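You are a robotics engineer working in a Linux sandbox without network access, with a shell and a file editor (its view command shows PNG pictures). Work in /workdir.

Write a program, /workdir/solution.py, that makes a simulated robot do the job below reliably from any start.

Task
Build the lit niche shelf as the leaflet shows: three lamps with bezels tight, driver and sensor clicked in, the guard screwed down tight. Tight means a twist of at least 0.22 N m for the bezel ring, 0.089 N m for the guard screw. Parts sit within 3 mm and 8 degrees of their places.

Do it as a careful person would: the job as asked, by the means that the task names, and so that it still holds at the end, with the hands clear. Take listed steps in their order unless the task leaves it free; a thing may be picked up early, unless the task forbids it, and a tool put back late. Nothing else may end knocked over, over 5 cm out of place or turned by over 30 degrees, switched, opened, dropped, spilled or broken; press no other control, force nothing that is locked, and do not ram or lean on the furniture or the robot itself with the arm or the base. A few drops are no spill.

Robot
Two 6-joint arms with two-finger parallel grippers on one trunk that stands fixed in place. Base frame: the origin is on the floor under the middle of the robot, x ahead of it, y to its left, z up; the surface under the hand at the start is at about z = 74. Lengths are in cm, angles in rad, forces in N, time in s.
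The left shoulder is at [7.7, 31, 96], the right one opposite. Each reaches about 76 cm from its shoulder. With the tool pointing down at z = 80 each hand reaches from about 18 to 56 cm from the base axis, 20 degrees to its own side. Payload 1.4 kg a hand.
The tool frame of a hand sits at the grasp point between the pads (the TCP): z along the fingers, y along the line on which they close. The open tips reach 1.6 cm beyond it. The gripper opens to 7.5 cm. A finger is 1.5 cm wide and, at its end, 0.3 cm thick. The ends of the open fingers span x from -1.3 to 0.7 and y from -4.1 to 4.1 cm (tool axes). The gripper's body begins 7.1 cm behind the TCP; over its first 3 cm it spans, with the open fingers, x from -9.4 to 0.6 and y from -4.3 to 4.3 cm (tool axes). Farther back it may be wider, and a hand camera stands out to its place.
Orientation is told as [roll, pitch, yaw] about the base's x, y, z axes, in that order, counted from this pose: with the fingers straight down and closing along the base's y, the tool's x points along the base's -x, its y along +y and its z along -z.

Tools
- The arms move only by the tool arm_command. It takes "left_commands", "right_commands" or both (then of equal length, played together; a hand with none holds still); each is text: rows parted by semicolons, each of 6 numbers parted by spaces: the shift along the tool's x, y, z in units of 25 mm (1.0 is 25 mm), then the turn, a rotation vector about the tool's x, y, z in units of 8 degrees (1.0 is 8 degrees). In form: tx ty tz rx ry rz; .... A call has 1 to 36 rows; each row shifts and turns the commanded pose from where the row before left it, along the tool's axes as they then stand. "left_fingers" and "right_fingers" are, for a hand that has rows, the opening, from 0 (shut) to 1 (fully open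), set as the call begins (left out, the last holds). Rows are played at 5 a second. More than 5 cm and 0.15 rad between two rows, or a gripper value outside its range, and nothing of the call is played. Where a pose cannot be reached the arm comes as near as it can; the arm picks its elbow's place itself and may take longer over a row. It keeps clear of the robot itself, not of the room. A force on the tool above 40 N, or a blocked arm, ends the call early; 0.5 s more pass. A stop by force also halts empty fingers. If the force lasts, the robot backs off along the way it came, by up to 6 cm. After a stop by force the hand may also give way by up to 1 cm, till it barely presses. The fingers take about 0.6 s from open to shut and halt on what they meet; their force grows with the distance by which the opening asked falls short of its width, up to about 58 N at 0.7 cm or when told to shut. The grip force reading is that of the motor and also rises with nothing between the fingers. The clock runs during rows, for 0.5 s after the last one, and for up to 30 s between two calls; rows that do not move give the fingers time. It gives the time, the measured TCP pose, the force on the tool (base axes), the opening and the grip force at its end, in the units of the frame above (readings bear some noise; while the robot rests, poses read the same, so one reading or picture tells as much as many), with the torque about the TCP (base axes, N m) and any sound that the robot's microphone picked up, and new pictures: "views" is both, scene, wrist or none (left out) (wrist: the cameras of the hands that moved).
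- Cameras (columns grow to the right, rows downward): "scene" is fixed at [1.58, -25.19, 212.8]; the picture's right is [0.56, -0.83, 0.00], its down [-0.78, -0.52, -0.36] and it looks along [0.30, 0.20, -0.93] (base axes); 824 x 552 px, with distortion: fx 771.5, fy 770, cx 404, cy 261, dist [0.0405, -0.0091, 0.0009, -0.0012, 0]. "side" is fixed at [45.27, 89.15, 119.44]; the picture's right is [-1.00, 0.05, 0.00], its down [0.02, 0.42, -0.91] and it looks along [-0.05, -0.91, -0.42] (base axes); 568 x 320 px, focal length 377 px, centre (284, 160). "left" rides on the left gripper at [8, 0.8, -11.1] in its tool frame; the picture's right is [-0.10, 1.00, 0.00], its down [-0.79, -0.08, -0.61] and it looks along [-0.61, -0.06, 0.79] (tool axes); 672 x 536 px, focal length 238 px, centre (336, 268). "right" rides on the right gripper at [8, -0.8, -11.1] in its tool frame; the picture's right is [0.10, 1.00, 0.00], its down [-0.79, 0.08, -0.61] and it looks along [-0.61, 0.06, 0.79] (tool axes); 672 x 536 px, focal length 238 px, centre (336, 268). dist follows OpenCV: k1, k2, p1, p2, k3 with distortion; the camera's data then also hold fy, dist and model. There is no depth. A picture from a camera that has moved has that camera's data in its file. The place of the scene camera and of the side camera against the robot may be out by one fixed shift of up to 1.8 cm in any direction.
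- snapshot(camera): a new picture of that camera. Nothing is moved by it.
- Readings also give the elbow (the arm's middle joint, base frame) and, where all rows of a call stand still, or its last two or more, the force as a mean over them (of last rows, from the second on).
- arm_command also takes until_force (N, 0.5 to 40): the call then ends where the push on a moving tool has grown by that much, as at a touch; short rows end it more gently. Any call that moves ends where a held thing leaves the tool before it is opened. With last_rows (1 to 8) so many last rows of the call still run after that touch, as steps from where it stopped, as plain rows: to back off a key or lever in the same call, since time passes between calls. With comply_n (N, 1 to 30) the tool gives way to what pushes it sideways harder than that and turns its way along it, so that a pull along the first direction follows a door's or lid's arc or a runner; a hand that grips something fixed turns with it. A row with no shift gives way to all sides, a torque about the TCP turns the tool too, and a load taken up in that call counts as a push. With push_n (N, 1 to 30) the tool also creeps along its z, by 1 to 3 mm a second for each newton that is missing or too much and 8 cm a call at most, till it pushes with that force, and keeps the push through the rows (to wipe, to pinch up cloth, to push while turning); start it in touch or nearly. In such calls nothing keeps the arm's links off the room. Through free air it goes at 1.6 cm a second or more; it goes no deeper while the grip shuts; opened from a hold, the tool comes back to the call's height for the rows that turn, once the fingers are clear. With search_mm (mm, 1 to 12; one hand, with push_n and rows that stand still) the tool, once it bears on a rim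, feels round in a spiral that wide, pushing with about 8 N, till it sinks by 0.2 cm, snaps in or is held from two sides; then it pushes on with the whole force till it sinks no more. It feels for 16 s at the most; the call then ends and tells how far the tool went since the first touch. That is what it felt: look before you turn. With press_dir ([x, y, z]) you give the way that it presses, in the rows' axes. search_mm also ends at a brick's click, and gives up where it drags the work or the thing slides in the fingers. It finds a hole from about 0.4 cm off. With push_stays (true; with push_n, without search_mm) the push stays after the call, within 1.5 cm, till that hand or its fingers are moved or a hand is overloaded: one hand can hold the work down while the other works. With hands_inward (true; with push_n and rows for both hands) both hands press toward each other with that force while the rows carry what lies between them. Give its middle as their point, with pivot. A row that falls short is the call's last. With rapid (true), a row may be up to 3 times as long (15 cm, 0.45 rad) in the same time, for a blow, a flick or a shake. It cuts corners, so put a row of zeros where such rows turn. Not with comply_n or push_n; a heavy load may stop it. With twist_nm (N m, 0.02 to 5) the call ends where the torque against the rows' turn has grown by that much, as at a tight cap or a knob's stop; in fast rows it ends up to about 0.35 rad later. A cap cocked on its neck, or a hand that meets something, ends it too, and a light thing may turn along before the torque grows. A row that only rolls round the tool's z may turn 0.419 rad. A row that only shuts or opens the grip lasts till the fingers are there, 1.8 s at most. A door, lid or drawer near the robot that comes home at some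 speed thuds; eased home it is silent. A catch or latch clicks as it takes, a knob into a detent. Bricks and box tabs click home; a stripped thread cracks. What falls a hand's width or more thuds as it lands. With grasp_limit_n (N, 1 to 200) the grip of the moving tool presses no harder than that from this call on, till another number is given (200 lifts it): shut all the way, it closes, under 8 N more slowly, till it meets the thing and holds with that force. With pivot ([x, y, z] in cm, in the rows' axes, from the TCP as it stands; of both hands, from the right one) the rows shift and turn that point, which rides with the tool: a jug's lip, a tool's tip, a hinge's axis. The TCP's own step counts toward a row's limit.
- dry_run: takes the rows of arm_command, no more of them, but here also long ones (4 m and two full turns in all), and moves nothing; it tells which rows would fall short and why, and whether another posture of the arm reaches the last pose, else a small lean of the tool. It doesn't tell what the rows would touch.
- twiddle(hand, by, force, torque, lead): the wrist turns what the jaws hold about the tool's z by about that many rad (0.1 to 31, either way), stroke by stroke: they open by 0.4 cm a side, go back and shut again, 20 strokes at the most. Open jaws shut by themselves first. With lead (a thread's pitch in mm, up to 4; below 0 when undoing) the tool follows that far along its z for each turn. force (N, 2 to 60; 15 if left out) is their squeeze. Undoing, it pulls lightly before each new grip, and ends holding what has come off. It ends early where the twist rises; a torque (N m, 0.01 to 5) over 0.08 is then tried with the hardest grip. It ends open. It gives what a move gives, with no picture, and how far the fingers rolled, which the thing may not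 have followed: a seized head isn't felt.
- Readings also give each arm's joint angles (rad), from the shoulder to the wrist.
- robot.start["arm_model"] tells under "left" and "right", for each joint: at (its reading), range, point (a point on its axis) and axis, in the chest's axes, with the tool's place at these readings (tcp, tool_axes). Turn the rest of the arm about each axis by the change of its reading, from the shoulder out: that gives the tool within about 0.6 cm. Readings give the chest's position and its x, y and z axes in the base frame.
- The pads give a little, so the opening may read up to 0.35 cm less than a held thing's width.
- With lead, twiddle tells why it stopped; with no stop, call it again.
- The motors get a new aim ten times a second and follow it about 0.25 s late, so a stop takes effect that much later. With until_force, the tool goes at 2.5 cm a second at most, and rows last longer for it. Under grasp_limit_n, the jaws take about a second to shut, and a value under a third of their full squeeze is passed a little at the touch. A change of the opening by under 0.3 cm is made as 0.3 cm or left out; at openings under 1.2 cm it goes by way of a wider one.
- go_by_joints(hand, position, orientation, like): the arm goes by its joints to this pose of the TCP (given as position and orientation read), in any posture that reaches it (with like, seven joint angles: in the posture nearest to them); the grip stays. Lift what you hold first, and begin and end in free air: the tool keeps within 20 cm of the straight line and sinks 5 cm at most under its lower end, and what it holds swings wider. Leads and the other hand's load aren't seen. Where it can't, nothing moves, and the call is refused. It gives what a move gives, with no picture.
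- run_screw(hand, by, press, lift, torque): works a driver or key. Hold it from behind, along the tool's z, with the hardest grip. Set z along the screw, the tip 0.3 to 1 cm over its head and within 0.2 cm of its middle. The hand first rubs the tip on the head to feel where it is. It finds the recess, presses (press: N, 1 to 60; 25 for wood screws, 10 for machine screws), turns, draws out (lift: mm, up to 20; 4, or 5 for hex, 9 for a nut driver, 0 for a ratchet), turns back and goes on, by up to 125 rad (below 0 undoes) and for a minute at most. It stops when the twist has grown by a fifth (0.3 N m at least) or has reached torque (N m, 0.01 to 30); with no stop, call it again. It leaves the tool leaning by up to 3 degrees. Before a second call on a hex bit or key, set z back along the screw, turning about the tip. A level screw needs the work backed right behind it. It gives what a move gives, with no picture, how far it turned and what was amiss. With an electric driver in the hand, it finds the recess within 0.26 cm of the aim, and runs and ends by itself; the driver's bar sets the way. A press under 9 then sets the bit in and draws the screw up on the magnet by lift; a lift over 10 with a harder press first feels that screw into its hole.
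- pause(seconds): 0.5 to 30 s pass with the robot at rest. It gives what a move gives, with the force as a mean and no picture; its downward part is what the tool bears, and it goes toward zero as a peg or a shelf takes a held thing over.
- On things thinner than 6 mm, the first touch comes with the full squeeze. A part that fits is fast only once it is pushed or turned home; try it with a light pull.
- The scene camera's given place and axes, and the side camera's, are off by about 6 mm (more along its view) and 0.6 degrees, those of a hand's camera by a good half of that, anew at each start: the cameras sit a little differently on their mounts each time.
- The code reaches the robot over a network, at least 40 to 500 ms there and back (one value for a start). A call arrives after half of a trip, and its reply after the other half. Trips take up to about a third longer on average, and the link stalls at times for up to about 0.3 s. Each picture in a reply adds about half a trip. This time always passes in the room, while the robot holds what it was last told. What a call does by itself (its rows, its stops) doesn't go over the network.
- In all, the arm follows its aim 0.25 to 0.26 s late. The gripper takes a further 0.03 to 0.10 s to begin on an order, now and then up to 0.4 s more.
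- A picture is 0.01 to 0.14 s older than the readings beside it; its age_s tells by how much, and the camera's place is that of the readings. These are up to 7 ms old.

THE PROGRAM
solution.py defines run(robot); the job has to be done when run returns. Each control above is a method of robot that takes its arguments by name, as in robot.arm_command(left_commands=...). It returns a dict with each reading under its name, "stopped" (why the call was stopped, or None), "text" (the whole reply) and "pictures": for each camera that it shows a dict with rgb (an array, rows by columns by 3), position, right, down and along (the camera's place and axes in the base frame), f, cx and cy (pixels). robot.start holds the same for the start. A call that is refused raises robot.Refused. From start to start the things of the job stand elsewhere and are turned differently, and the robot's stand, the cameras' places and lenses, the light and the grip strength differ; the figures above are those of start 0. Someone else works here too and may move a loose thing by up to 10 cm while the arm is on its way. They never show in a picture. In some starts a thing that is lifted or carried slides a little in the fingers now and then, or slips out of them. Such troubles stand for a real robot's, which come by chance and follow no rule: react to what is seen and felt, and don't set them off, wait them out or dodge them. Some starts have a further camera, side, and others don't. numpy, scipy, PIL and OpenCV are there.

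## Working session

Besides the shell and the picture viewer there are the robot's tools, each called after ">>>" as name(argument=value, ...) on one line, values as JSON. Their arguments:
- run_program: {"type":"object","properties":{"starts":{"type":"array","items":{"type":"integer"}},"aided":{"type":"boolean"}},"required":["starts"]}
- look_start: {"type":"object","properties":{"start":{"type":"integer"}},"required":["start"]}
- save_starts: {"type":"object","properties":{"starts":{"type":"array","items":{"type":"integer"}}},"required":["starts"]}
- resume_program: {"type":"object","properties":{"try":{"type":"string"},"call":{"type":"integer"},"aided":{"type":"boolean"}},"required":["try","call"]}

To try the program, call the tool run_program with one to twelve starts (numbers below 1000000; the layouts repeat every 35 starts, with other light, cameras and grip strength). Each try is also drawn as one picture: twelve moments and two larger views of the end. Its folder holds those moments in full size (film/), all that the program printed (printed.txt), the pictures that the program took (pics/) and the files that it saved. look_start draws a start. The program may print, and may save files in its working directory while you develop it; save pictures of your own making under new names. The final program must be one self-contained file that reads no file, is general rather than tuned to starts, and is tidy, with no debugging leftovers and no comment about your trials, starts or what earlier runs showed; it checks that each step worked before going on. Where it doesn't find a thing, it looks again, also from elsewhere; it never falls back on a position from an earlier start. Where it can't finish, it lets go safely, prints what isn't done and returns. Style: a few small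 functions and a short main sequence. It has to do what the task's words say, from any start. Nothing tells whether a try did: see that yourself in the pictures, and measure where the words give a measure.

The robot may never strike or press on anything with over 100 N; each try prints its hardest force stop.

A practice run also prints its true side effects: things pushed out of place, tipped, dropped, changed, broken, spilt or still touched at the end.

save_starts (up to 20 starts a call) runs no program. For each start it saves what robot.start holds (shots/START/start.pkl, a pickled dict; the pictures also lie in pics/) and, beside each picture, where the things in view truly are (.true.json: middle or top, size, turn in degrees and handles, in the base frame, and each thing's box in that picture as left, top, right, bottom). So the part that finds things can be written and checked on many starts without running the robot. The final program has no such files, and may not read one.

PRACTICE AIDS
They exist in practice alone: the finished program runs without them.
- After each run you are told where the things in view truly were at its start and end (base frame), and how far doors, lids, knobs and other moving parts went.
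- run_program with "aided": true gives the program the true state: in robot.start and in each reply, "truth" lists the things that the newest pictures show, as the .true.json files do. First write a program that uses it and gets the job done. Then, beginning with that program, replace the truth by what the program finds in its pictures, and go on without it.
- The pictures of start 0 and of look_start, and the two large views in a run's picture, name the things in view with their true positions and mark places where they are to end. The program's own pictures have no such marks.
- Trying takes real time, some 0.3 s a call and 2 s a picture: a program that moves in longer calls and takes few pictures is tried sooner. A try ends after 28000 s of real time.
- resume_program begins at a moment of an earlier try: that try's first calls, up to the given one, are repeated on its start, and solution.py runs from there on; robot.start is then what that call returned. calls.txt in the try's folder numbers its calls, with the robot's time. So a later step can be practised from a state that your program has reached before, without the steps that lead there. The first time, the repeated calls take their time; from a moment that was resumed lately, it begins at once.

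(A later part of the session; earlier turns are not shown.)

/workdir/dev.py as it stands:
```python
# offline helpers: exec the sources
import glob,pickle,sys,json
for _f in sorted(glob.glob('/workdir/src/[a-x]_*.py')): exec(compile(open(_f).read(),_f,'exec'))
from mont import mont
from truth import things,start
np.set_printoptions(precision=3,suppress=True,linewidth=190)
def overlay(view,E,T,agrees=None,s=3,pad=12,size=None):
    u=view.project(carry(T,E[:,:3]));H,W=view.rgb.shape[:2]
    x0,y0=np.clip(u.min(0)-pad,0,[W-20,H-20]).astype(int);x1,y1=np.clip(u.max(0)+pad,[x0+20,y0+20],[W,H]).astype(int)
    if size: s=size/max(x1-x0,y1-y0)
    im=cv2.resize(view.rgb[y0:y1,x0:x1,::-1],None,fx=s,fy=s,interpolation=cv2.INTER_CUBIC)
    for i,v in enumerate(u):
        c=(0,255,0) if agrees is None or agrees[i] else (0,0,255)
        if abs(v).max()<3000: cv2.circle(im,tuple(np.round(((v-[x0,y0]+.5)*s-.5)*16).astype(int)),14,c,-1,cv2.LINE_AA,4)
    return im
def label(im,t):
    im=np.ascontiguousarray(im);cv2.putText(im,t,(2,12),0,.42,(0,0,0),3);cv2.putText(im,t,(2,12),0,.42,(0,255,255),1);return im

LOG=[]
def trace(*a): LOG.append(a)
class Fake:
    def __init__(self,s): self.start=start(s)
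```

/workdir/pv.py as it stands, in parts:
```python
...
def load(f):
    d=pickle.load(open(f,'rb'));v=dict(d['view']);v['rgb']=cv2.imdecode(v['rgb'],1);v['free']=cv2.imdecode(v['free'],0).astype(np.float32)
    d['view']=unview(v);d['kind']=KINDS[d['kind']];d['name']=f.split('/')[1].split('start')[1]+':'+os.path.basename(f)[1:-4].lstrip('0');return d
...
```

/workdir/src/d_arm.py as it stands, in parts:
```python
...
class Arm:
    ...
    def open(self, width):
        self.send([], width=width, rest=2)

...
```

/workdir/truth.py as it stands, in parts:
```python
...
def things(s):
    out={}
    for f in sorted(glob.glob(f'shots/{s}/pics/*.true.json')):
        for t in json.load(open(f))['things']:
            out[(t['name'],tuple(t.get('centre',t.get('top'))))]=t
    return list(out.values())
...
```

```bash
cd /workdir; cat src/i_skills.py src/j_main.py y1.py y2.py y3.py build.py debug.py
```

```text
# ---------------------------------------------------------------- finding, taking and putting down

def examine(rig, guess):
    """Have a close look at a place where a part may be; gives the part, or None."""
    kind, arm = guess.kind, rig.use(rig.nearest(guess.middle))
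    arm.travel(arm.viewpoint(guess.middle), width=OPEN)
    view, foot = arm.look(), np.r_[guess.middle[:2], rig.surface(guess.middle)]
    if kind is SCREW:
        score, T = spot_screw(view, foot)
    else:
        fit = search_part(view, kind, move(*foot + kind.height * Z) if kind.lying else guess.pose)
        score, T = fit.share, fit.pose
    part = Part(kind, T)
    trace("examine", kind.name, arm.side, guess.middle, round(score, 2), part.middle - guess.middle, "tilt", np.degrees(tilt_of(T)).round())
    trace("picture", "examine", arm, view, part)
    done = any(other.kind is kind and norm(other.middle - part.middle) < 1.5 for other in rig.on_shelf())
    return part if score > (0.42 if kind is SCREW else 0.7) and not done else None


def find(rig, kind):
    """The loose parts of a kind, one after the other, each seen from close by."""
    for closely in (False, True):
        rig.survey(closely)
        for guess in [part for part in rig.strays + rig.loose if part.kind is kind]:
            rig.strays = [part for part in rig.strays if part is not guess]
            part = examine(rig, guess)
            if part:
                yield part


def pick(rig, arm, part, grasp):
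    kind = part.kind
    rig.use(arm).travel(arm.within_reach(raised(part.pose @ grasp, kind.depth + 4)), width=opening(kind))
    views = [arm.look()]
    trace("picture", "high", arm, views[-1], part)
    part.pose = track(views, part)
    arm.rehearse(raised(part.pose @ grasp, kind.depth + 0.7), within=0.1, tries=2)
    views.append(arm.look())
    trace("picture", "hover", arm, views[-1], part)
    part.pose = track(views, part, 0.8)
    rig.strays.insert(0, part)
    goal, graze = part.pose @ grasp, 0.2 * (kind is SCREW and part.pose[2, 2] < 0.7)
    miss = arm.lower(raised(goal, -graze), 0.5 * kind.depth)
    trace("lowered", miss * [10, 10, 10, 57, 57, 57])
    if miss[2] > 0.4 + graze:
        raise Trouble(f"the fingers met something beside the {kind.name}")
    held = move(*carry(inv(arm.pose), goal[:3, 3]) * [1, 0, 1]) @ inv(grasp)
    arm.shut(45 if kind in (SCREW, SHELF) else 30)
    trace("shut", arm.width, arm.squeeze)
    if abs(arm.width - kind.width) > 0.2 + 0.02 * kind.width:
        raise Trouble(f"the fingers did not get the {kind.name}")
    arm.load, arm.weight = Part(kind, held), kind.weight
    rig.strays.remove(part)


def check_hold(arm):
    kind = arm.load.kind
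    if arm.width < 0.6 * kind.width:
        arm.load, arm.weight = None, 0.0
        raise Trouble(f"the {kind.name} slipped out of the fingers")


def let_go(rig, arm):
    """Open the fingers and go up; gives the part where it should now be."""
    part = Part(arm.load.kind, arm.pose @ arm.load.pose)
    arm.load, arm.weight = None, 0.0
    rig.strays.insert(0, part)
    arm.press(0)
    arm.open(opening(part.kind))
    arm.straight(arm.within_reach(raised(arm.pose, part.kind.depth + 2.5)), step=1.0)
    return part


def put(rig, arm, T):
    """Put the load down in this pose."""
    arm.straight(arm.within_reach(raised(arm.pose, 2)), step=1.0)
    arm.travel(raised(T @ inv(arm.load.pose), 3))
    check_hold(arm)
    arm.load.pose = track_load(arm.look(), arm.pose, arm.load)
    arm.lower(raised(T @ inv(arm.load.pose), -0.5), 0.6)
    let_go(rig, arm)


# ---------------------------------------------------------------- fitting

def sight(rig, arm, seat):
    """Look at the load and the shelf; gives the pose of the tool at which the load would be in its seat."""
    view = arm.look()
    check_hold(arm)
    trace("picture", "sight", arm, view, Part(arm.load.kind, arm.pose @ arm.load.pose))
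    arm.load.pose = track_load(view, arm.pose, arm.load)
    return rig.sight_shelf(arm, view) @ seat @ inv(arm.load.pose)


def off_seat(arm, goal):
    """How far the load is over its seat, and how far it is turned from it."""
    here, there = arm.pose @ arm.load.pose, goal @ arm.load.pose
    trace("off seat", (here - there)[:3, 3] * 10, step_of(inv(there) @ here)[3:] * 57)
    return (here - there)[2, 3], norm(step_of(inv(there) @ here)[3:5])


def wiggle(arm, goal, radius, twist):
    """Slide the load round in a spiral while it bears on the rim."""
    part, t = goal @ arm.load.pose, np.arange(1, 25) / 24
    path = [move(*radius * min(k + 0.3, 1) * np.array([np.cos(6 * PI * k), np.sin(6 * PI * k), 0]))
            @ part @ turn(twist * np.sin(10 * PI * k) * Z) @ inv(arm.load.pose) for k in t]
    arm.send([arm.aim_at(T) for T in path + [goal]], rest=1)


def insert(rig, arm, seat):
    """Bring the load down into a seat; gives that seat as the load is turned in it."""
    kind, ground = arm.load.kind, Ground(rig)
    seats = likes(kind, raised(seat, kind.short))
    seat = seats[np.argmin(costs(arm, ground, rig.shelf @ seats @ inv(arm.load.pose), opening(kind), 0.25))]
    rim = kind.entry - kind.short
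    arm.straight(arm.within_reach(raised(arm.pose, 2)), step=1.0)
    arm.travel(raised(rig.shelf @ seat @ inv(arm.load.pose), rim + 1.5))
    goal = sight(rig, arm, seat)
    for nudge in ((0, 0), (0, 0), (1, 0), (-1, 0), (0, 1), (0, -1)):
        arm.rehearse(raised(goal, rim + 0.35))
        goal = sight(rig, arm, seat)
        aim = move(*goal[:3, :2] @ nudge * 0.13) @ raised(goal, -0.25)
        arm.lower(aim, rim + 0.4)
        if off_seat(arm, goal)[0] > 0.15:
            wiggle(arm, aim, 0.3, 0.03 * bool(kind.ways))
        goal = sight(rig, arm, seat)
        height, lean = off_seat(arm, goal)
        if height < 0.25 and lean < 0.07:
            return raised(seat, -kind.short)
    raise Trouble(f"the {kind.name} does not go in")


def check_seat(rig, arm, kind, seat, over=0.0):
    """See that a part sits in its seat, or this far over it."""
    view = arm.look()
    want = rig.sight_shelf(arm, view) @ raised(seat, over)
    trace("picture", "check", arm, view, Part(kind, want))
    if kind is SCREW:
        return
    T = track([view], Part(kind, want), 0.5)
    shift, turned = on_level(view, T[:3, 3], want[2, 3]) - want[:3, 3], step_of(inv(want) @ T)[3:]
    trace("check", kind.name, shift * 10, (T - want)[2, 3] * 10, turned * 57)
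    if norm(shift) > 0.3 or norm(turned) > 0.12:
        raise Trouble(f"the {kind.name} does not sit right")


def click_in(rig, kind, seat, offset):
    """Press a part home with the shut fingers."""
    point = carry(rig.shelf @ raised(seat, kind.short), offset)
    arm = rig.use(rig.nearest(point))
    way = point[:2] - arm.shoulder
    hand = hand_at(1.55 * Z, np.arctan2(way[1], way[0]))
    arm.travel(raised(move(*point) @ hand, 2.5), width=0, grasp_limit_n=12)
    goal = move(*carry(rig.sight_shelf(arm, arm.look()) @ raised(seat, kind.short), offset)) @ hand
    arm.rehearse(raised(goal, 0.6))
    arm.lower(raised(goal, -0.3), 0.4)
    arm.clicked = False
    for force in (6, 12, 17, 22, 26, 30, 33, 36):
        arm.press(force, goal)
        trace("press", force, (arm.pose - goal)[:3, 3] * 10, arm.reply[arm.side + "_contact_force"], arm.clicked)
        if arm.clicked:
            break
    arm.press(0, goal)
    arm.straight(raised(goal, 3), width=OPEN)
    if not arm.clicked:
        raise Trouble(f"the {kind.name} does not click in")
    return arm


def longest_stroke(rig, point, yaws):
    """The arm that can turn the farthest over a point without a break, and the yaws of that turn."""
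    poses, runs = np.array([hand_at(point, yaw) for yaw in yaws]), []
    for arm in sorted(rig.arms, key=lambda arm: norm(point[:2] - arm.shoulder)):
        good = np.flatnonzero((arm.margins(poses) - [0, 0, 0.06, 0, 0, 0.1]).min(-1) > 0.04)
        runs += [(arm, yaws[run[:27]]) for run in np.split(good, np.flatnonzero(np.diff(good) > 1) + 1)]
    return max(runs, key=lambda run: len(run[1]))


def screw_home(rig, kind, seat, yaws, depth, grip, torque, push):
    """Turn a ring or a screw clockwise, stroke by stroke, till it resists with this torque."""
    tool, width = (1.55 - depth) * Z, min(kind.width * 1.25 + 0.5, OPEN)
    arm, yaws = longest_stroke(rig, carry(rig.shelf @ seat, tool), yaws)
    rig.use(arm).travel(hand_at(carry(rig.shelf @ seat, tool + 3 * Z), yaws[len(yaws) // 2]), width=width)
    point = carry(rig.sight_shelf(arm, arm.look()) @ seat, tool)
    stroke = [hand_at(point, yaw) for yaw in yaws]
    arm.travel(raised(stroke[0], 3))
    arm.rehearse(raised(stroke[0], depth + kind.short + 0.4), within=0.1, tries=2)
    arm.lower(stroke[0], depth)
    for n in range(int(60 / (yaws[0] - yaws[-1]))):
        arm.shut(grip)
        trace("stroke", n, yaws[0] - yaws[-1], arm.width, arm.squeeze, (arm.pose[:3, 3] - point) * 10, arm.reply[arm.side + "_ft_torque"])
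        try:
            arm.send([arm.aim_at(T, push) for T in stroke], twist_nm=torque)
        except Stopped:
            trace("tight", yaws[0] - yaw_of(arm.pose @ DOWN), arm.reply[arm.side + "_ft_torque"])
            break
        trace("     end", arm.width, arm.squeeze, (arm.pose[:3, 3] - point) * 10, arm.reply[arm.side + "_ft_torque"])
        arm.send([arm.aim_at(T) for T in [stroke[-1]] * 2 + stroke[::-1]], width=width)
    arm.open(width)
    arm.straight(raised(arm.pose, depth + 2.5), step=1.0)
    arm.jump(raised(arm.pose, 0.5))
    return arm


# ---------------------------------------------------------------- the job

def recover(rig):
    """After trouble: have both hands empty and in free air."""
    for arm in rig.arms:
        if not arm.parked:
            if arm.load is None:
                arm.open(min(arm.width + 1.5, OPEN))
            arm.straight(arm.within_reach(raised(arm.pose, 4)), step=1.0)
            arm.jump(arm.aloft(arm.pose))
            if arm.load and arm.width > 0.6 * arm.load.kind.width:
                kind, ground = arm.load.kind, Ground(rig)
                places = np.array([T for point in ground.free_places(kind, arm.pose[:3, 3]) for T in rests(kind, point)])
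                put(rig, arm, places[np.argmin(costs(arm, ground, places @ inv(arm.load.pose), opening(kind)))])
            arm.load, arm.weight = None, 0.0


def shelf_goal(rig):
    """Where both arms reach all of the shelf: near the table's edge, between the trays."""
    middle = (rig.trays[0][1, 3] + rig.trays[1][1, 3]) / 2
    edge = carry(rig.edge, middle * Y)[0]
    yaw = -PI / 2 if edge < 26 and abs(wrap(yaw_of(rig.shelf) + PI / 2)) < 0.8 else PI / 2
    return move(max(min(edge + 9, 38), edge + 7.3, 32), middle, SHELF_TOP) @ turn(yaw * Z)


def make_room(rig, goal):
    """Set aside the parts that lie where the shelf is to go."""
    rig.survey()
    for guess in rig.likely():
        if Part(SHELF, goal).distance(guess.middle) < guess.kind.radius + 0.8 and Part(SHELF, rig.shelf).distance(guess.middle):
            part = examine(rig, guess)
            if part:
                arm, grasp, stage = plan(rig, part, None)
                pick(rig, arm, part, grasp)
                put(rig, arm, stage)
                rig.survey()


def move_shelf(rig):
    goal, shelf = shelf_goal(rig), Part(SHELF, rig.shelf)
    trace("goal", goal[:3, 3], yaw_of(goal), "from", shelf.pose[:3, 3], yaw_of(shelf.pose))
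    make_room(rig, goal)
    arm, grasp, _ = plan(rig, shelf, goal)
    pick(rig, arm, shelf, grasp)
    path = np.array([between(shelf.pose, goal, t) for t in np.linspace(0, 1, 25)])
    underside = shifted(move(), span(15, 1), span(8.5, 0.85))[:, :3, 3]
    lift = Ground(rig, shelf).under(carry_all(path, underside)).max() - TABLE + 1.2
    arm.send([arm.aim_at(raised(path[0], z) @ inv(arm.load.pose)) for z in np.linspace(0, lift, 6)], rest=1)
    trace("lifted", lift, arm.width, arm.reply[arm.side + "_contact_force"], (arm.pose @ arm.load.pose - path[0])[:3, 3])
    check_hold(arm)
    arm.send([arm.aim_at(raised(T, lift) @ inv(arm.load.pose)) for T in path])
    check_hold(arm)
    trace("set down", arm.lower(raised(goal, -0.5) @ inv(arm.load.pose), lift))
    rig.put_shelf(let_go(rig, arm).pose, 1.0, 0.05)
    rig.study_shelf()


def seat_part(rig, kind, seat, tried):
    """Find a part and bring it to its seat, if need be by way of the table."""
    while True:
        part = next(find(rig, kind), None)
        if part is None:
            raise Trouble(f"no loose {kind.name} is in sight")
        arm, grasp, stage = plan(rig, part, rig.shelf @ seat, tried)
        pick(rig, arm, part, grasp)
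        if stage is None:
            break
        put(rig, arm, stage)
    seat = insert(rig, arm, seat)
    part = let_go(rig, arm)
    check_seat(rig, arm, kind, seat, kind.short)
    rig.strays.remove(part)
    rig.fitted.append(Part(kind, seat))


def fasten(rig, part):
    kind, seat = part.kind, part.pose
    if kind in (SENSOR, DRIVER):
        arm = click_in(rig, kind, seat, 3.0 * X * (kind is DRIVER))
    elif kind is BEZEL:
        arm = screw_home(rig, kind, seat, np.arange(3.4, -3.4, -0.13), 1.2, 14, 0.26, 4)
    elif kind is SCREW:
        facing = wrap(yaw_of(rig.shelf) + PI * (seat[0, 3] < POCKET[0]))
        arm = screw_home(rig, kind, seat, facing - span(1.43, 0.13), 0.4, 45, 0.1, 0)
    else:
        return
    check_seat(rig, arm, kind, seat)


def persist(rig, step, *arguments, tries=5):
    """Do a step, trying again after trouble."""
    for left in reversed(range(tries)):
        try:
            return step(rig, *arguments)
        except Trouble as trouble:
            trace("TROUBLE", trouble)
            recover(rig)
            if not left:
                raise
def stage(rig, name, step, *a, **k):
    t = max(arm.reply['time_s'] for arm in rig.arms); say('=====', name, 'at', round(t))
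    try: persist(rig, step, *a, **k); say('##', name, 'OK', round(max(arm.reply['time_s'] for arm in rig.arms) - t)); return True
    except Trouble as e: say('##', name, 'FAILED', e); return False
def job(robot, kinds, most=3, tries=3):
    rig = Rig(robot); RIG.append(rig); rig.calibrate()
    if not stage(rig, 'shelf', move_shelf, tries=1): return
    for kind in kinds:
        for n, seat in enumerate(kind.seats[:most]):
            if stage(rig, f'{kind.name} {n}', seat_part, kind, seat, [], tries=tries) and kind.short:
                stage(rig, f'fasten {n}', fasten, rig.fitted[-1], tries=1)
    rig.use(None)
def stage(rig, name, step, *a, **k):
    t = max(arm.reply['time_s'] for arm in rig.arms); say('=====', name, 'at', round(t))
    try: persist(rig, step, *a, **k); say('##', name, 'OK', round(max(arm.reply['time_s'] for arm in rig.arms) - t)); return True
    except Trouble as e: say('##', name, 'FAILED', e); return False
def job(robot, kinds, most=3, tries=3):
    rig = Rig(robot); RIG.append(rig); rig.calibrate()
    if not stage(rig, 'shelf', move_shelf, tries=1): return
    for kind in kinds:
        for n, seat in enumerate(kind.seats[:most]):
            if stage(rig, f'{kind.name} {n}', seat_part, kind, seat, [], tries=tries) and kind.short:
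                stage(rig, f'fasten {n}', fasten, rig.fitted[-1], tries=1)
    rig.use(None)
def run(robot): job(robot, PARTS, 1, 2)
def stage(rig, name, step, *a, **k):
    t = max(arm.reply['time_s'] for arm in rig.arms); say('=====', name, 'at', round(t))
    try: persist(rig, step, *a, **k); say('##', name, 'OK', round(max(arm.reply['time_s'] for arm in rig.arms) - t)); return True
    except Trouble as e: say('##', name, 'FAILED', e); return False
def job(robot, kinds, most=3, tries=3):
    rig = Rig(robot); RIG.append(rig); rig.calibrate()
    if not stage(rig, 'shelf', move_shelf, tries=1): return
    for kind in kinds:
        for n, seat in enumerate(kind.seats[:most]):
            if stage(rig, f'{kind.name} {n}', seat_part, kind, seat, [], tries=tries) and kind.short:
                stage(rig, f'fasten {n}', fasten, rig.fitted[-1], tries=1)
    rig.use(None)
class Done(Exception): pass
def click_in(rig, kind, seat, offset):
    point = carry(rig.shelf @ raised(seat, kind.short), offset)
    arm = rig.use(rig.nearest(point))
    way = point[:2] - arm.shoulder
    hand = hand_at(1.55 * Z, np.arctan2(way[1], way[0]))
    arm.travel(raised(move(*point) @ hand, 2.5), width=0, grasp_limit_n=12)
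    goal = move(*carry(rig.sight_shelf(arm, arm.look()) @ raised(seat, kind.short), offset)) @ hand
    arm.rehearse(raised(goal, 0.6))
    arm.lower(raised(goal, -0.3), 0.4)
    arm.clicked = False
    for force in (6, 12, 17, 22, 26, 30, 33, 36, 38, 40, 42, 44, 46, 48):
        try: arm.press(force, goal)
        except Stopped: raise Done()
        trace("press", force, (arm.pose - goal)[:3, 3] * 10, arm.reply[arm.side + "_contact_force"], arm.clicked)
        if arm.clicked:
            break
    arm.press(0, goal)
    arm.straight(raised(goal, 3), width=OPEN)
    if kind is DRIVER: raise Done()
    return arm
def run(robot):
    try: job(robot, PARTS, 1, 2)
    except Done: pass
# build.py MAIN [run_folder call]: development build, optionally replaying a tape up to a call
import glob,sys
src=''.join(open(f).read() for f in sorted(glob.glob('/workdir/src/[a-x]_*.py')))
tail="""

_run = run
def run(robot):
    try: _run(Tape(robot))
    except Exception:
        say(traceback.format_exc()); print('EXC')
"""
if len(sys.argv)>2: tail+=f"REPLAY = ({glob.glob('/workdir/runs/'+sys.argv[2]+'*')[0]!r}, {int(sys.argv[3])})\n"
open('/workdir/solution.py','w').write(src+open('/workdir/debug.py').read()+'\n\n'+open(sys.argv[1]).read()+tail)
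compile(open('/workdir/solution.py').read(),'s','exec')


# ---- development only
import os, pickle, time, traceback
np.set_printoptions(precision=1, suppress=True, linewidth=200)
_out = open('out.txt', 'w'); _n = [0]; _calls = [0]; QUIET = set(); REPLAY = None; RIG = []
def say(*a): print(f'{_calls[0]:4d}', *a, file=_out, flush=True)
def keep(name, obj):
    _n[0] += 1
    pickle.dump(obj, open(f'k{_n[0]:03d}_{name}.pkl', 'wb'))
def trace(what, *a):
    if what == 'send':
        r = a[0].reply
        extra = [l for l in r['text'].split('\n') if not l.startswith(('left_', 'right_', 'chest', 'time_s')) and 'joints allow' not in l]
        if extra: say('   !', r['time_s'], a[0].side, extra)
    elif what == 'picture':
        name, arm, view, part = a
        d = dict(view.__dict__, image=None, rgb=cv2.imencode('.png', view.rgb, [cv2.IMWRITE_PNG_COMPRESSION, 1])[1], free=cv2.imencode('.png', view.free.astype(np.uint8))[1])
        pickle.dump(dict(view=d, hand=arm.pose, width=arm.width, side=arm.side, kind=part.kind.name, pose=part.pose, truth=arm.reply.get('truth'), shelf=RIG[0].shelf), open(f'p{_calls[0]:04d}_{name}_{part.kind.name.split()[-1]}.pkl', 'wb'))
    elif what in QUIET: pass
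    else: say('  ', what, *a)
class Tape:
    def __init__(self, robot):
        self.robot, self.file, self.old = robot, open('tape.pkl', 'wb'), []
        self.Refused = getattr(robot, 'Refused', Exception)
        if REPLAY:
            f = open(REPLAY[0] + '/tape.pkl', 'rb')
            try:
                while len(self.old) <= REPLAY[1]: self.old.append(pickle.load(f))
            except EOFError: pass
        self.start = self.serve('start', {})
    def serve(self, name, args):
        if self.old:
            was, old_args, reply = self.old.pop(0)
            assert was == name, (was, name, _calls[0])
            pickle.dump((was, old_args, reply), self.file); self.file.flush()
            for cam, p in reply.get('pictures', {}).items():
                p['rgb'] = cv2.imdecode(p['rgb'], 1)
            return reply
        reply = self.robot.start if name == 'start' else getattr(self.robot, name)(**args)
        light = dict(reply, pictures={c: dict(p, rgb=cv2.imencode('.png', p['rgb'], [cv2.IMWRITE_PNG_COMPRESSION, 1])[1]) for c, p in reply.get('pictures', {}).items()})
        pickle.dump((name, args, light), self.file); self.file.flush()
        return reply
    def __getattr__(self, name):
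        def call(**args):
            reply = self.serve(name, args); _calls[0] += 1
            return reply
        return call
```

```bash
cd /workdir; cat s.sh o.sh; cat pv.py sv.py data.py
```

```text
#!/bin/bash
# s.sh runprefix : summary of stages and troubles
for d in $(ls -d /workdir/runs/$1* | sort -t t -k3 -n); do echo "--- $(basename $d)"; grep -h '##\|TROUBLE\|Error\|  !' $d/out.txt | grep -v "${2:-zzzz}" | sed 's/  */ /g' | cut -c1-${3:-150} | awk '/ OK /{printf "%s ", $0; n=1; next} {if(n)print ""; n=0; print} END{if(n)print ""}' | sed 's/## //g; s/ OK / ok /g'; done
#!/bin/bash
# o.sh run_start from to [exclude regex]: print out.txt of runs/<run>_start<n>, e.g. o.sh 036_1 48 200
d=/workdir/runs/${1%_*}_start${1#*_}; awk -v n=${2:-0} -v m=${3:-99999} '(($1+0>=n)&&($1+0<=m))||(m==99999 && !($1~/^[0-9]+$/))' $d/out.txt | grep -v "${4:-learn\|shelf 1.2}" | sed 's/  */ /g; s/\[ /[/g; s/ \]/]/g' | cut -c1-${5:-170}
# pv.py runprefix pattern[,pattern] cols size [half-window px] : crops round the part of the kept pictures
from data import *
import os
KINDS['shelf']=SHELF
def load(f):
    d=pickle.load(open(f,'rb'));v=dict(d['view']);v['rgb']=cv2.imdecode(v['rgb'],1);v['free']=cv2.imdecode(v['free'],0).astype(np.float32)
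    d['view']=unview(v);d['kind']=KINDS[d['kind']];d['name']=f.split('/')[1].split('start')[1]+':'+os.path.basename(f)[1:-4].lstrip('0');return d
def files(run,pats): return sorted(f for p in pats.split(',') for f in glob.glob(f'runs/{run}/p*{p}*.pkl'))
def crop(d,size,half,T=None,dots=True):
    v=d['view'];T=d['pose'] if T is None else T;u=v.project(carry(T,-d['kind'].height/3*Z)).astype(int);u=np.clip(u,0,[671,535])
    c=np.pad(v.rgb,((half,half),(half,half),(0,0)))[u[1]:u[1]+2*half,u[0]:u[0]+2*half,::-1];k=size/2/half
    im=cv2.resize(c,None,fx=k,fy=k,interpolation=cv2.INTER_CUBIC);px=lambda P:((v.project(carry(T,P))-u+half+.5)*k*16-8).astype(np.int32)
    if dots and d['kind'] is SCREW:
        for r,z in ((.4,.15),(.2,1.31)): cv2.polylines(im,[px(arc(-z*Z,r,Z,16)[:,:3])],True,(0,255,0),1,cv2.LINE_AA,4)
    elif dots:
        for p in px(d['kind'].edges(carry(inv(T),v.eye))[:,:3]): cv2.circle(im,tuple(map(int,p)),12,(0,255,0),-1,cv2.LINE_AA,4)
    return label(im,d['name'])
def true_of(d,kind=None,near=None):
    kind=kind or d['kind'];near=d['pose'][:3,3] if near is None else near
    ts=[t for t in d['truth'] or [] if t['name'].endswith(kind.name)]
    return min(ts,key=lambda t:norm(np.array(t['centre'])-near)) if ts else None
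if __name__=='__main__':
    a=sys.argv;mont([crop(load(f),int(a[4]),int(a[5]) if len(a)>5 else 70,dots=len(a)<7) for f in files(a[1],a[2])],int(a[3]),'v/a.png')
# sv.py run call,call.. : whole kept pictures with shelf edges
from pv import *
ims=[]
for spec in sys.argv[1:]:
    run,calls=spec.split(':');r,s=run.split('_')
    for c in calls.split(','):
        d=load(glob.glob(f'runs/{r}_start{s}/p{int(c):04d}_*')[0]);v=d['view']
        im=v.rgb[...,::-1].copy();im[v.free==0]//=2
        for u in v.project(carry(d['shelf'],SHELF_EDGES[:,:3])):
            if abs(u).max()<2000: cv2.circle(im,tuple(u.round().astype(int).tolist()),1,(0,255,0),-1)
        ims.append(label(cv2.resize(im[:460],None,fx=.75,fy=.75,interpolation=cv2.INTER_AREA),d['name']))
mont(ims,3,'v/a.png')
from dev import *
KINDS={k.name:k for k in PARTS}
def tape0(d):
    f=open(d+'/tape.pkl','rb');out=[]
    try:
        while 1: out.append(pickle.load(f))
    except EOFError: return out
def pic(p): return dict(p,rgb=cv2.imdecode(p['rgb'],1))
def read_pose(r,side):
    M=move(*r[side+'_position']);M[:3,:3]=Rotation.from_euler('xyz',r[side+'_orientation']).as_matrix();return M@DOWN
def true_pose(t):
    k=KINDS.get(t['name']);T=move(*t['centre'][:2],t['foot_top_z'][1])@turn(np.radians(t['yaw'])*Z)
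    return T@move(y=-.65) if k is HOUSING else T
def unview(d):
    v=View.__new__(View);v.__dict__=dict(d)
    v.image=cv2.GaussianBlur(v.rgb.astype(np.float32),(0,0),.6);return v
class Played:
    """offline robot that serves a tape"""
    Refused=KeyError
    def __init__(self,run):
        self.tape=tape0(glob.glob('runs/'+run)[0]);self.n=0;self.start=self.serve('start')
    def serve(self,name):
        was,a,r=self.tape[self.n];assert was==name,(was,name,self.n);self.n+=1
        return dict(r,pictures={c:pic(p) for c,p in r.get('pictures',{}).items()})
    def __getattr__(self,name): return lambda **a:self.serve(name)
```

View /workdir/start0/pics/000_scene.png

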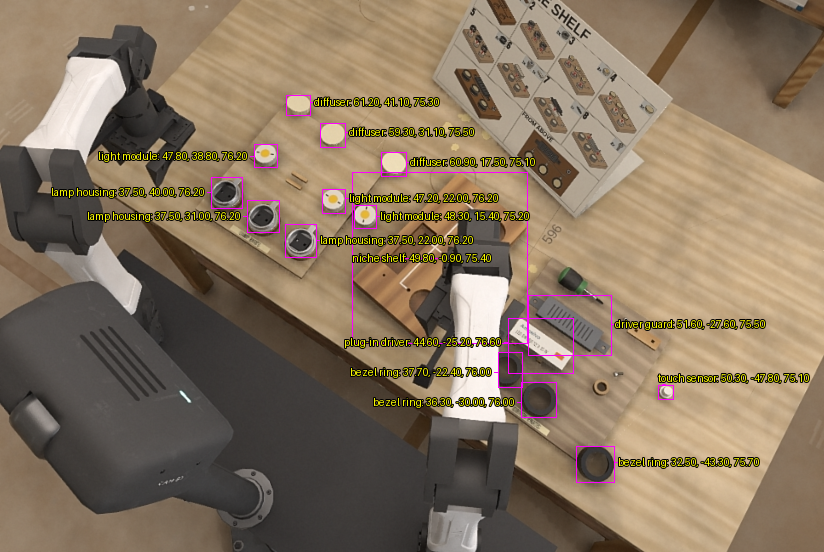

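```bash
cd /workdir; cat dev.py truth.py t38.py t43.py t42.py; ls runs | tail -30; python3 -c "
import json
d=json.load(open('shots/0/pics/000_scene.true.json')) if 0 else None
from truth import *
for t in things(0): print(t)
" | cut -c1-260
```

```text
# offline helpers: exec the sources
import glob,pickle,sys,json
for _f in sorted(glob.glob('/workdir/src/[a-x]_*.py')): exec(compile(open(_f).read(),_f,'exec'))
from mont import mont
from truth import things,start
np.set_printoptions(precision=3,suppress=True,linewidth=190)
def overlay(view,E,T,agrees=None,s=3,pad=12,size=None):
    u=view.project(carry(T,E[:,:3]));H,W=view.rgb.shape[:2]
    x0,y0=np.clip(u.min(0)-pad,0,[W-20,H-20]).astype(int);x1,y1=np.clip(u.max(0)+pad,[x0+20,y0+20],[W,H]).astype(int)
    if size: s=size/max(x1-x0,y1-y0)
    im=cv2.resize(view.rgb[y0:y1,x0:x1,::-1],None,fx=s,fy=s,interpolation=cv2.INTER_CUBIC)
    for i,v in enumerate(u):
        c=(0,255,0) if agrees is None or agrees[i] else (0,0,255)
        if abs(v).max()<3000: cv2.circle(im,tuple(np.round(((v-[x0,y0]+.5)*s-.5)*16).astype(int)),14,c,-1,cv2.LINE_AA,4)
    return im
def label(im,t):
    im=np.ascontiguousarray(im);cv2.putText(im,t,(2,12),0,.42,(0,0,0),3);cv2.putText(im,t,(2,12),0,.42,(0,255,255),1);return im

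LOG=[]
def trace(*a): LOG.append(a)
class Fake:
    def __init__(self,s): self.start=start(s)
import json,glob,pickle
def things(s):
    out={}
    for f in sorted(glob.glob(f'shots/{s}/pics/*.true.json')):
        for t in json.load(open(f))['things']:
            out[(t['name'],tuple(t.get('centre',t.get('top'))))]=t
    return list(out.values())
def start(s): return pickle.load(open(f'shots/{s}/start.pkl','rb'))
from pv import *
import collections
R=collections.defaultdict(list)
for f in files(sys.argv[1],'examine,high,hover,check'):
    d=load(f);k=d['kind']
    if k in (SCREW,SHELF): continue
    t=true_of(d)
    if t is None or t['tilt']>2: continue
    T=true_pose(t);v=d['view']
    if norm((T-d['pose'])[:2,3])>1.5: continue
    G=d['pose'].copy();G[:3,3]=T[:3,3];G=levelled(G)
    poses=shifted(G,span(.6,.1),span(.6,.1));G=poses[np.argmax(edge_scores(v,k.edges(carry(inv(G),v.eye)),poses))]
    fit=Fit([v],k.edges,G,[.5,.5,.5,.006,.006,.2 if k.ways else 1e-4],(4,3,2,2,2))
    if fit.share<.7: continue
    P=fit.pose[:3,3];dz=P[2]-T[2,3];lat=(on_level(v,P,T[2,3])-T[:3,3])
    ray=(T[:3,3]-v.eye);a=ray[:2]/norm(ray[:2])
    R[k.name,f.split('_')[-2]].append((dz*10,100*dz/(v.eye[2]-T[2,3]),lat[:2]@a*10,np.cross(np.r_[a,0],lat)[2]*10,v.eye[2]-T[2,3],int(d['name'].split(':')[0])))
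for key in sorted(R):
    a=np.array(R[key]);print(key,len(a),'dz,%,along,across,h',a[:,:5].mean(0).round(1),'sd',a[:,:4].std(0).round(1))
# in-hand truth vs belief for 'sight' pictures
from pv import *
for f in files(sys.argv[1],sys.argv[2]):
    d=load(f);t=true_of(d)
    if t is None: continue
    T=true_pose(t);H=d['hand'];R=H[:3,:3]
    tab=carry(inv(H),carry(T,[0,3.7,-1]))
    print(d['name'],'belief-truth (tool axes, mm)',((d['pose']-T)[:3,3]@R*10).round(1),'yaw',np.degrees(wrap(yaw_of(d['pose'])-yaw_of(T))).round(),'tilt',t['tilt'],'true yaw in hand',np.degrees(wrap(yaw_of(T)-yaw_of(H@DOWN))).round(),'w',d['width'])
from data import *
from scipy.optimize import minimize
free,hit=pickle.load(open('body.pkl','rb'))
S=np.r_[free,hit];y=np.r_[np.ones(len(free)),-np.ones(len(hit))]
def sd(P,c,h):
    d=abs(P-c)-h;return norm(np.maximum(d,0))+np.minimum(d.max(-1),0)
def clear(p,S):
    pts=p[:12].reshape(4,3);r=p[12:16];P=carry_all(S,pts);P[...,1]=abs(P[...,1])
    B=p[16:].reshape(-1,6)
    return np.stack([sd(P,b[:3],b[3:])-r for b in B],-1)
def loss(p):
    c=clear(p,S).reshape(len(S),-1).min(1)
    return np.logaddexp(0,-y*c/.4).sum()+.02*((p-p0)**2).sum()
p0=np.r_[8,0,-11,-8,0,-9,-4.4,0,-18,0,0,-2, 2,3,3,2, 0,0,100,14,20,30, 6,30,96,5,5,8, 0,0,70,14,45,10].astype(float)
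p=minimize(loss,p0,method='L-BFGS-B',options=dict(maxiter=300,maxfun=10**5)).x
c=clear(p,S);m=c.reshape(len(S),-1).min(1);print(loss(p),p[:12].reshape(4,3),p[12:16],p[16:].reshape(-1,6),sep='\n')
print('hit',np.percentile(m[y<0],[50,90,98,100]),'free',np.percentile(m[y>0],[0,2,10]))
k=c[y<0].reshape(-1,12).argmin(1);print(np.bincount(k,minlength=12).reshape(4,3))
030_start24
030_start3
030_start31
030_start5
030_start7
030_start8
031_start20
032_start20
033_start0
033_start16
033_start20
033_start5
034_start0
034_start20
034_start5
035_start0
035_start16
035_start5
036_start0
036_start1
036_start16
036_start3
036_start4
036_start6
036_start8
036_start9
037_start0
037_start1
037_start3
038_start4
{'name': 'niche shelf', 'centre': [49.8, -0.9, 75.4], 'size': [30.0, 17.0, 2.8], 'yaw': -8.0, 'tilt': 0, 'foot_top_z': [74.0, 76.8], 'box': [181, 147, 307, 189]}
{'name': 'lamp housing', 'centre': [37.5, 40.0, 76.2], 'size': [5.8, 7.1, 2.6], 'yaw': -90.0, 'tilt': 0, 'foot_top_z': [74.9, 77.5], 'box': [294, 252, 337, 280]}
{'name': 'light module', 'centre': [47.8, 38.8, 76.2], 'size': [4.2, 4.2, 2.4], 'yaw': 115.0, 'tilt': 0, 'foot_top_z': [75.0, 77.4], 'box': [239, 252, 265, 277]}
{'name': 'diffuser', 'centre': [61.2, 41.1, 75.3], 'size': [4.9, 4.9, 1.2], 'yaw': -63.0, 'tilt': 18, 'foot_top_z': [73.7, 76.9], 'box': [152, 269, 184, 297]}
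{'name': 'lamp housing', 'centre': [37.5, 31.0, 76.2], 'size': [5.8, 7.1, 2.6], 'yaw': -90.0, 'tilt': 0, 'foot_top_z': [74.9, 77.5], 'box': [290, 222, 328, 244]}
{'name': 'light module', 'centre': [48.3, 15.4, 75.2], 'size': [4.2, 4.2, 2.4], 'yaw': 24.0, 'tilt': 0, 'foot_top_z': [74.0, 76.4], 'box': [243, 189, 262, 204]}
{'name': 'diffuser', 'centre': [59.3, 31.1, 75.5], 'size': [4.9, 4.9, 1.2], 'yaw': 105.0, 'tilt': 0, 'foot_top_z': [74.9, 76.1], 'box': [176, 232, 204, 253]}
{'name': 'lamp housing', 'centre': [37.5, 22.0, 76.2], 'size': [5.8, 7.1, 2.6], 'yaw': -90.0, 'tilt': 0, 'foot_top_z': [74.9, 77.5], 'box': [287, 198, 321, 216]}
{'name': 'light module', 'centre': [47.2, 22.0, 76.2], 'size': [4.2, 4.2, 2.4], 'yaw': -90.0, 'tilt': 0, 'foot_top_z': [75.0, 77.4], 'box': [247, 200, 267, 218]}
{'name': 'diffuser', 'centre': [60.9, 17.5, 75.1], 'size': [4.9, 4.9, 1.2], 'yaw': -72.0, 'tilt': 12, 'foot_top_z': [73.8, 76.3], 'box': [182, 199, 206, 213]}
{'name': 'driver guard', 'centre': [51.6, -27.6, 75.5], 'size': [16.4, 4.3, 1.3], 'yaw': -93.0, 'tilt': 0, 'foot_top_z': [74.9, 76.2], 'box': [237, 123, 253, 142]}
{'name': 'bezel ring', 'centre': [37.7, -22.4, 76.0], 'size': [5.7, 5.7, 2.3], 'yaw': 82.0, 'tilt': 0, 'foot_top_z': [74.9, 77.2], 'box': [280, 127, 298, 140]}
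{'name': 'bezel ring', 'centre': [36.3, -30.0, 76.0], 'size': [5.7, 5.7, 2.3], 'yaw': -93.0, 'tilt': 0, 'foot_top_z': [74.9, 77.2], 'box': [283, 119, 300, 130]}
{'name': 'bezel ring', 'centre': [32.5, -43.3, 75.7], 'size': [5.7, 5.7, 2.3], 'yaw': -165.0, 'tilt': 12, 'foot_top_z': [73.8, 77.7], 'box': [291, 110, 308, 118]}
{'name': 'plug-in driver', 'centre': [44.6, -25.2, 76.6], 'size': [11.0, 3.6, 3.2], 'yaw': -93.0, 'tilt': 0, 'foot_top_z': [75.0, 78.2], 'box': [260, 119, 273, 138]}
{'name': 'touch sensor', 'centre': [50.3, -47.8, 75.1], 'size': [2.2, 2.2, 2.2], 'yaw': 146.0, 'tilt': 180, 'foot_top_z': [74.0, 76.2], 'box': [248, 109, 254, 116]}
```

```bash
cd /workdir; cp -r src src_036; time python3 t38.py '036*'; ./s.sh 036 | cut -c1-220 | head -70
```

```text
('bezel ring', 'check') 10 dz,%,along,across,h [-1.6 -1.1 -0.1  0.2 14.2] sd [0.4 0.3 2.  0.8]
('bezel ring', 'examine') 8 dz,%,along,across,h [-2.4 -1.5 -1.2 -0.4 16. ] sd [1.  0.6 0.6 1.8]
('bezel ring', 'high') 8 dz,%,along,across,h [-2.5 -1.5 -0.7  0.4 16.3] sd [1.  0.7 0.7 1.4]
('bezel ring', 'hover') 8 dz,%,along,across,h [-2.3 -1.8 -0.9  0.3 13. ] sd [1.2 0.9 0.5 0.9]
('diffuser', 'check') 4 dz,%,along,across,h [ 0.  -0.1  0.3  0.8 10.7] sd [0.7 0.6 1.4 1. ]
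('diffuser', 'examine') 5 dz,%,along,across,h [-0.  -0.1 -1.3  1.  13.9] sd [0.9 0.7 1.6 0.5]
('diffuser', 'high') 5 dz,%,along,across,h [-0.1 -0.2 -0.6  0.6 14.6] sd [0.7 0.6 1.9 1. ]
('diffuser', 'hover') 5 dz,%,along,across,h [-0.2 -0.3 -1.6 -0.1 11. ] sd [0.7 0.7 1.4 1.3]
('driver guard', 'check') 3 dz,%,along,across,h [-0.4 -0.3  0.6  1.6 14. ] sd [0.  0.  1.2 1.1]
('driver guard', 'examine') 5 dz,%,along,across,h [-0.4 -0.3  0.3 -2.5 15.3] sd [1.1 0.7 0.6 3.9]
('driver guard', 'high') 5 dz,%,along,across,h [-1.1 -0.7 -0.4 -2.5 16.3] sd [1.  0.6 2.7 2.8]
('driver guard', 'hover') 5 dz,%,along,across,h [-1.3 -1.  -0.2 -2.4 12.6] sd [1.3 1.  2.6 2.6]
('lamp housing', 'check') 5 dz,%,along,across,h [-0.5 -0.4 -0.6  1.  15.2] sd [0.6 0.4 0.9 0.7]
('lamp housing', 'examine') 6 dz,%,along,across,h [-1.5 -0.9 -1.2  0.2 15.7] sd [0.6 0.4 0.6 0.8]
('lamp housing', 'high') 6 dz,%,along,across,h [-0.9 -0.5 -1.1  0.3 16.3] sd [0.4 0.3 0.6 0.8]
('lamp housing', 'hover') 6 dz,%,along,across,h [-1.8 -1.4 -1.8  0.  13.1] sd [0.7 0.5 0.9 0.6]
('light module', 'check') 3 dz,%,along,across,h [ 0.8  0.4  0.1 -0.6 13.8] sd [0.9 0.6 1.5 0.6]
('light module', 'examine') 8 dz,%,along,across,h [ 1.   0.6  0.4  1.  14.6] sd [0.8 0.5 1.2 1.2]
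('light module', 'high') 8 dz,%,along,across,h [ 0.9  0.5  0.5 -0.1 16.2] sd [0.5 0.3 1.3 1.1]
('light module', 'hover') 8 dz,%,along,across,h [ 1.   0.8  0.3 -0.4 12.9] sd [0.6 0.5 1.1 1.1]
('plug-in driver', 'check') 8 dz,%,along,across,h [ 2.1  1.4 -0.9  0.4 15.6] sd [0.3 0.2 1.6 1. ]
('plug-in driver', 'examine') 5 dz,%,along,across,h [ 1.4  0.9  0.4 -0.8 15.2] sd [0.7 0.4 0.8 2.3]
('plug-in driver', 'high') 5 dz,%,along,across,h [ 1.7  1.   1.   0.2 16.7] sd [1.3 0.8 1.7 0.4]
('plug-in driver', 'hover') 5 dz,%,along,across,h [ 1.1  0.8  0.8  0.2 13.5] sd [1.1 0.8 1.7 0.4]
('touch sensor', 'check') 4 dz,%,along,across,h [ 6.1  4.   0.4 -1.2 15.6] sd [3.3 2.2 0.9 2.3]
('touch sensor', 'examine') 6 dz,%,along,across,h [ 2.9  1.8 -0.6 -1.4 15.6] sd [4.2 2.7 0.4 1.6]
('touch sensor', 'high') 6 dz,%,along,across,h [ 1.4  0.9  0.2  0.7 16.9] sd [2.  1.3 1.4 2. ]
('touch sensor', 'hover') 5 dz,%,along,across,h [ 5.   3.9  1.   0.9 13.2] sd [4.9 3.8 1.5 1.8]
--- 036_start0
 50 shelf ok 99  77 lamp housing 0 ok 71 
 134 TROUBLE the light module does not go in
 169 light module 0 ok 262  194 diffuser 0 ok 62 
 205 TROUBLE the fingers met something beside the bezel ring
 235 bezel ring 0 ok 104 
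 262 ! 766.5 right ['stopped in row 12 (right hand): the held thing left the tool; the commanded pose is now the measured one']
 266 fasten 0 ok 128 
 277 TROUBLE the fingers met something beside the touch sensor
 296 TROUBLE the touch sensor has moved in the fingers
 306 ! 875.4 right ["right hand out of reach, approached as far as the arm can: row 2 (row 2: the arm would meet the robot's body; short by 0.7 cm and
 306 touch sensor 0 FAILED the right arm was stopped: None
 307 ! 876.4 right ["right hand out of reach, approached as far as the arm can: row 1 (row 1: the arm would meet the robot's body; short by 3.1 cm and
 307 TROUBLE the right arm was stopped: None
 309 ! 878.8 right ["right hand out of reach, approached as far as the arm can: row 1 (row 1: the arm would meet the robot's body; short by 1.0 cm and
 309 plug-in driver 0 FAILED the right arm was stopped: None
 310 ! 879.8 right ["right hand out of reach, approached as far as the arm can: row 1 (row 1: the arm would meet the robot's body; short by 3.2 cm and
 310 TROUBLE the right arm was stopped: None
 312 ! 886.8 right ["right hand out of reach, approached as far as the arm can: row 1 (row 1: the arm would meet the robot's body; short by 1.4 cm and
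 312 driver guard 0 FAILED the right arm was stopped: None
 313 ! 887.8 right ["right hand out of reach, approached as far as the arm can: row 1 (row 1: the arm would meet the robot's body; short by 3.3 cm and
 313 TROUBLE the right arm was stopped: None
 315 ! 894.8 right ["right hand out of reach, approached as far as the arm can: row 1 (row 1: the arm would meet the robot's body; short by 0.9 cm and
 315 guard screw 0 FAILED the right arm was stopped: None
 316 ! 895.8 right ["right hand out of reach, approached as far as the arm can: row 1 (row 1: the arm would meet the robot's body; short by 3.1 cm and
--- 036_start1
 48 shelf ok 88  74 lamp housing 0 ok 64 
 129 TROUBLE the light module does not go in
 189 TROUBLE the light module does not go in
 198 light module 0 FAILED the light module does not go in
 223 diffuser 0 ok 61  247 bezel ring 0 ok 59 
 275 ! 828.9 left ['stopped in row 27 (left hand): the held thing left the tool; the commanded pose is now the measured one']
 279 fasten 0 ok 142 
 315 TROUBLE the shelf is not where it was
 368 ! 1087.8 right ["right hand out of reach, approached as far as the arm can: row 8 (row 8: the arm would meet the robot's body; short by 0.6 cm an
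 368 TROUBLE the right arm was stopped: None
 370 ! 1090.1 right ["right hand out of reach, approached as far as the arm can: row 1 (row 1: the arm would meet the robot's body; short by 1.0 cm an
 370 touch sensor 0 FAILED the right arm was stopped: None
 407 plug-in driver 0 ok 102 
 421 ! 1226.9 left ['heard: snap']
 424 fasten 0 ok 39  450 driver guard 0 ok 67 
 480 ! 1390.0 left ['stopped in row 13 (left hand): the held thing left the tool; the commanded pose is now the measured one']
 480 TROUBLE the left arm was stopped: stopped in row 13 (left hand): the held thing left the tool; the commanded pose is now the measured one
 496 ! 1428.9 right ["right hand out of reach, approached as far as the arm can: row 9 (row 9: the arm would meet the robot's body; short by 1.7 cm an
 496 TROUBLE the right arm was stopped: None
 499 guard screw 0 FAILED the right arm was stopped: None
--- 036_start3
 33 ! 90.8 left ["left hand out of reach, approached as far as the arm can: row 7 (row 7: the arm would meet the robot's body; short by 0.3 cm and 0.0
 33 TROUBLE the left arm was stopped: None
 37 ! 98.3 left ["left hand out of reach, approached as far as the arm can: row 11 (row 11: the arm would meet the robot's body; short by 2.1 cm and 0
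 37 shelf FAILED the left arm was stopped: None
--- 036_start4
 48 shelf ok 91  86 lamp housing 0 ok 112 
 139 TROUBLE the light module does not go in
 200 TROUBLE the light module does not go in
 209 light module 0 FAILED the light module does not go in
 235 diffuser 0 ok 69  259 bezel ring 0 ok 65 
 286 ! 903.7 left ['stopped in row 17 (left hand): the held thing left the tool; the commanded pose is now the measured one']
 290 fasten 0 ok 142 
 346 TROUBLE the touch sensor does not sit right
 402 touch sensor 0 ok 321 
 414 ! 1255.6 left ['heard: snap']
 417 fasten 0 ok 30  443 plug-in driver 0 ok 72 
 461 TROUBLE the plug-in driver does not click in
 464 fasten 0 FAILED the plug-in driver does not click in
 488 TROUBLE the shelf is not where it was
 524 TROUBLE the shelf is not where it was
 527 driver guard 0 FAILED the shelf is not where it was
 542 TROUBLE the guard screw is not where it was
 560 TROUBLE the guard screw is not where it was
real	0m17.088s
user	0m10.200s
sys	0m0.436s
```

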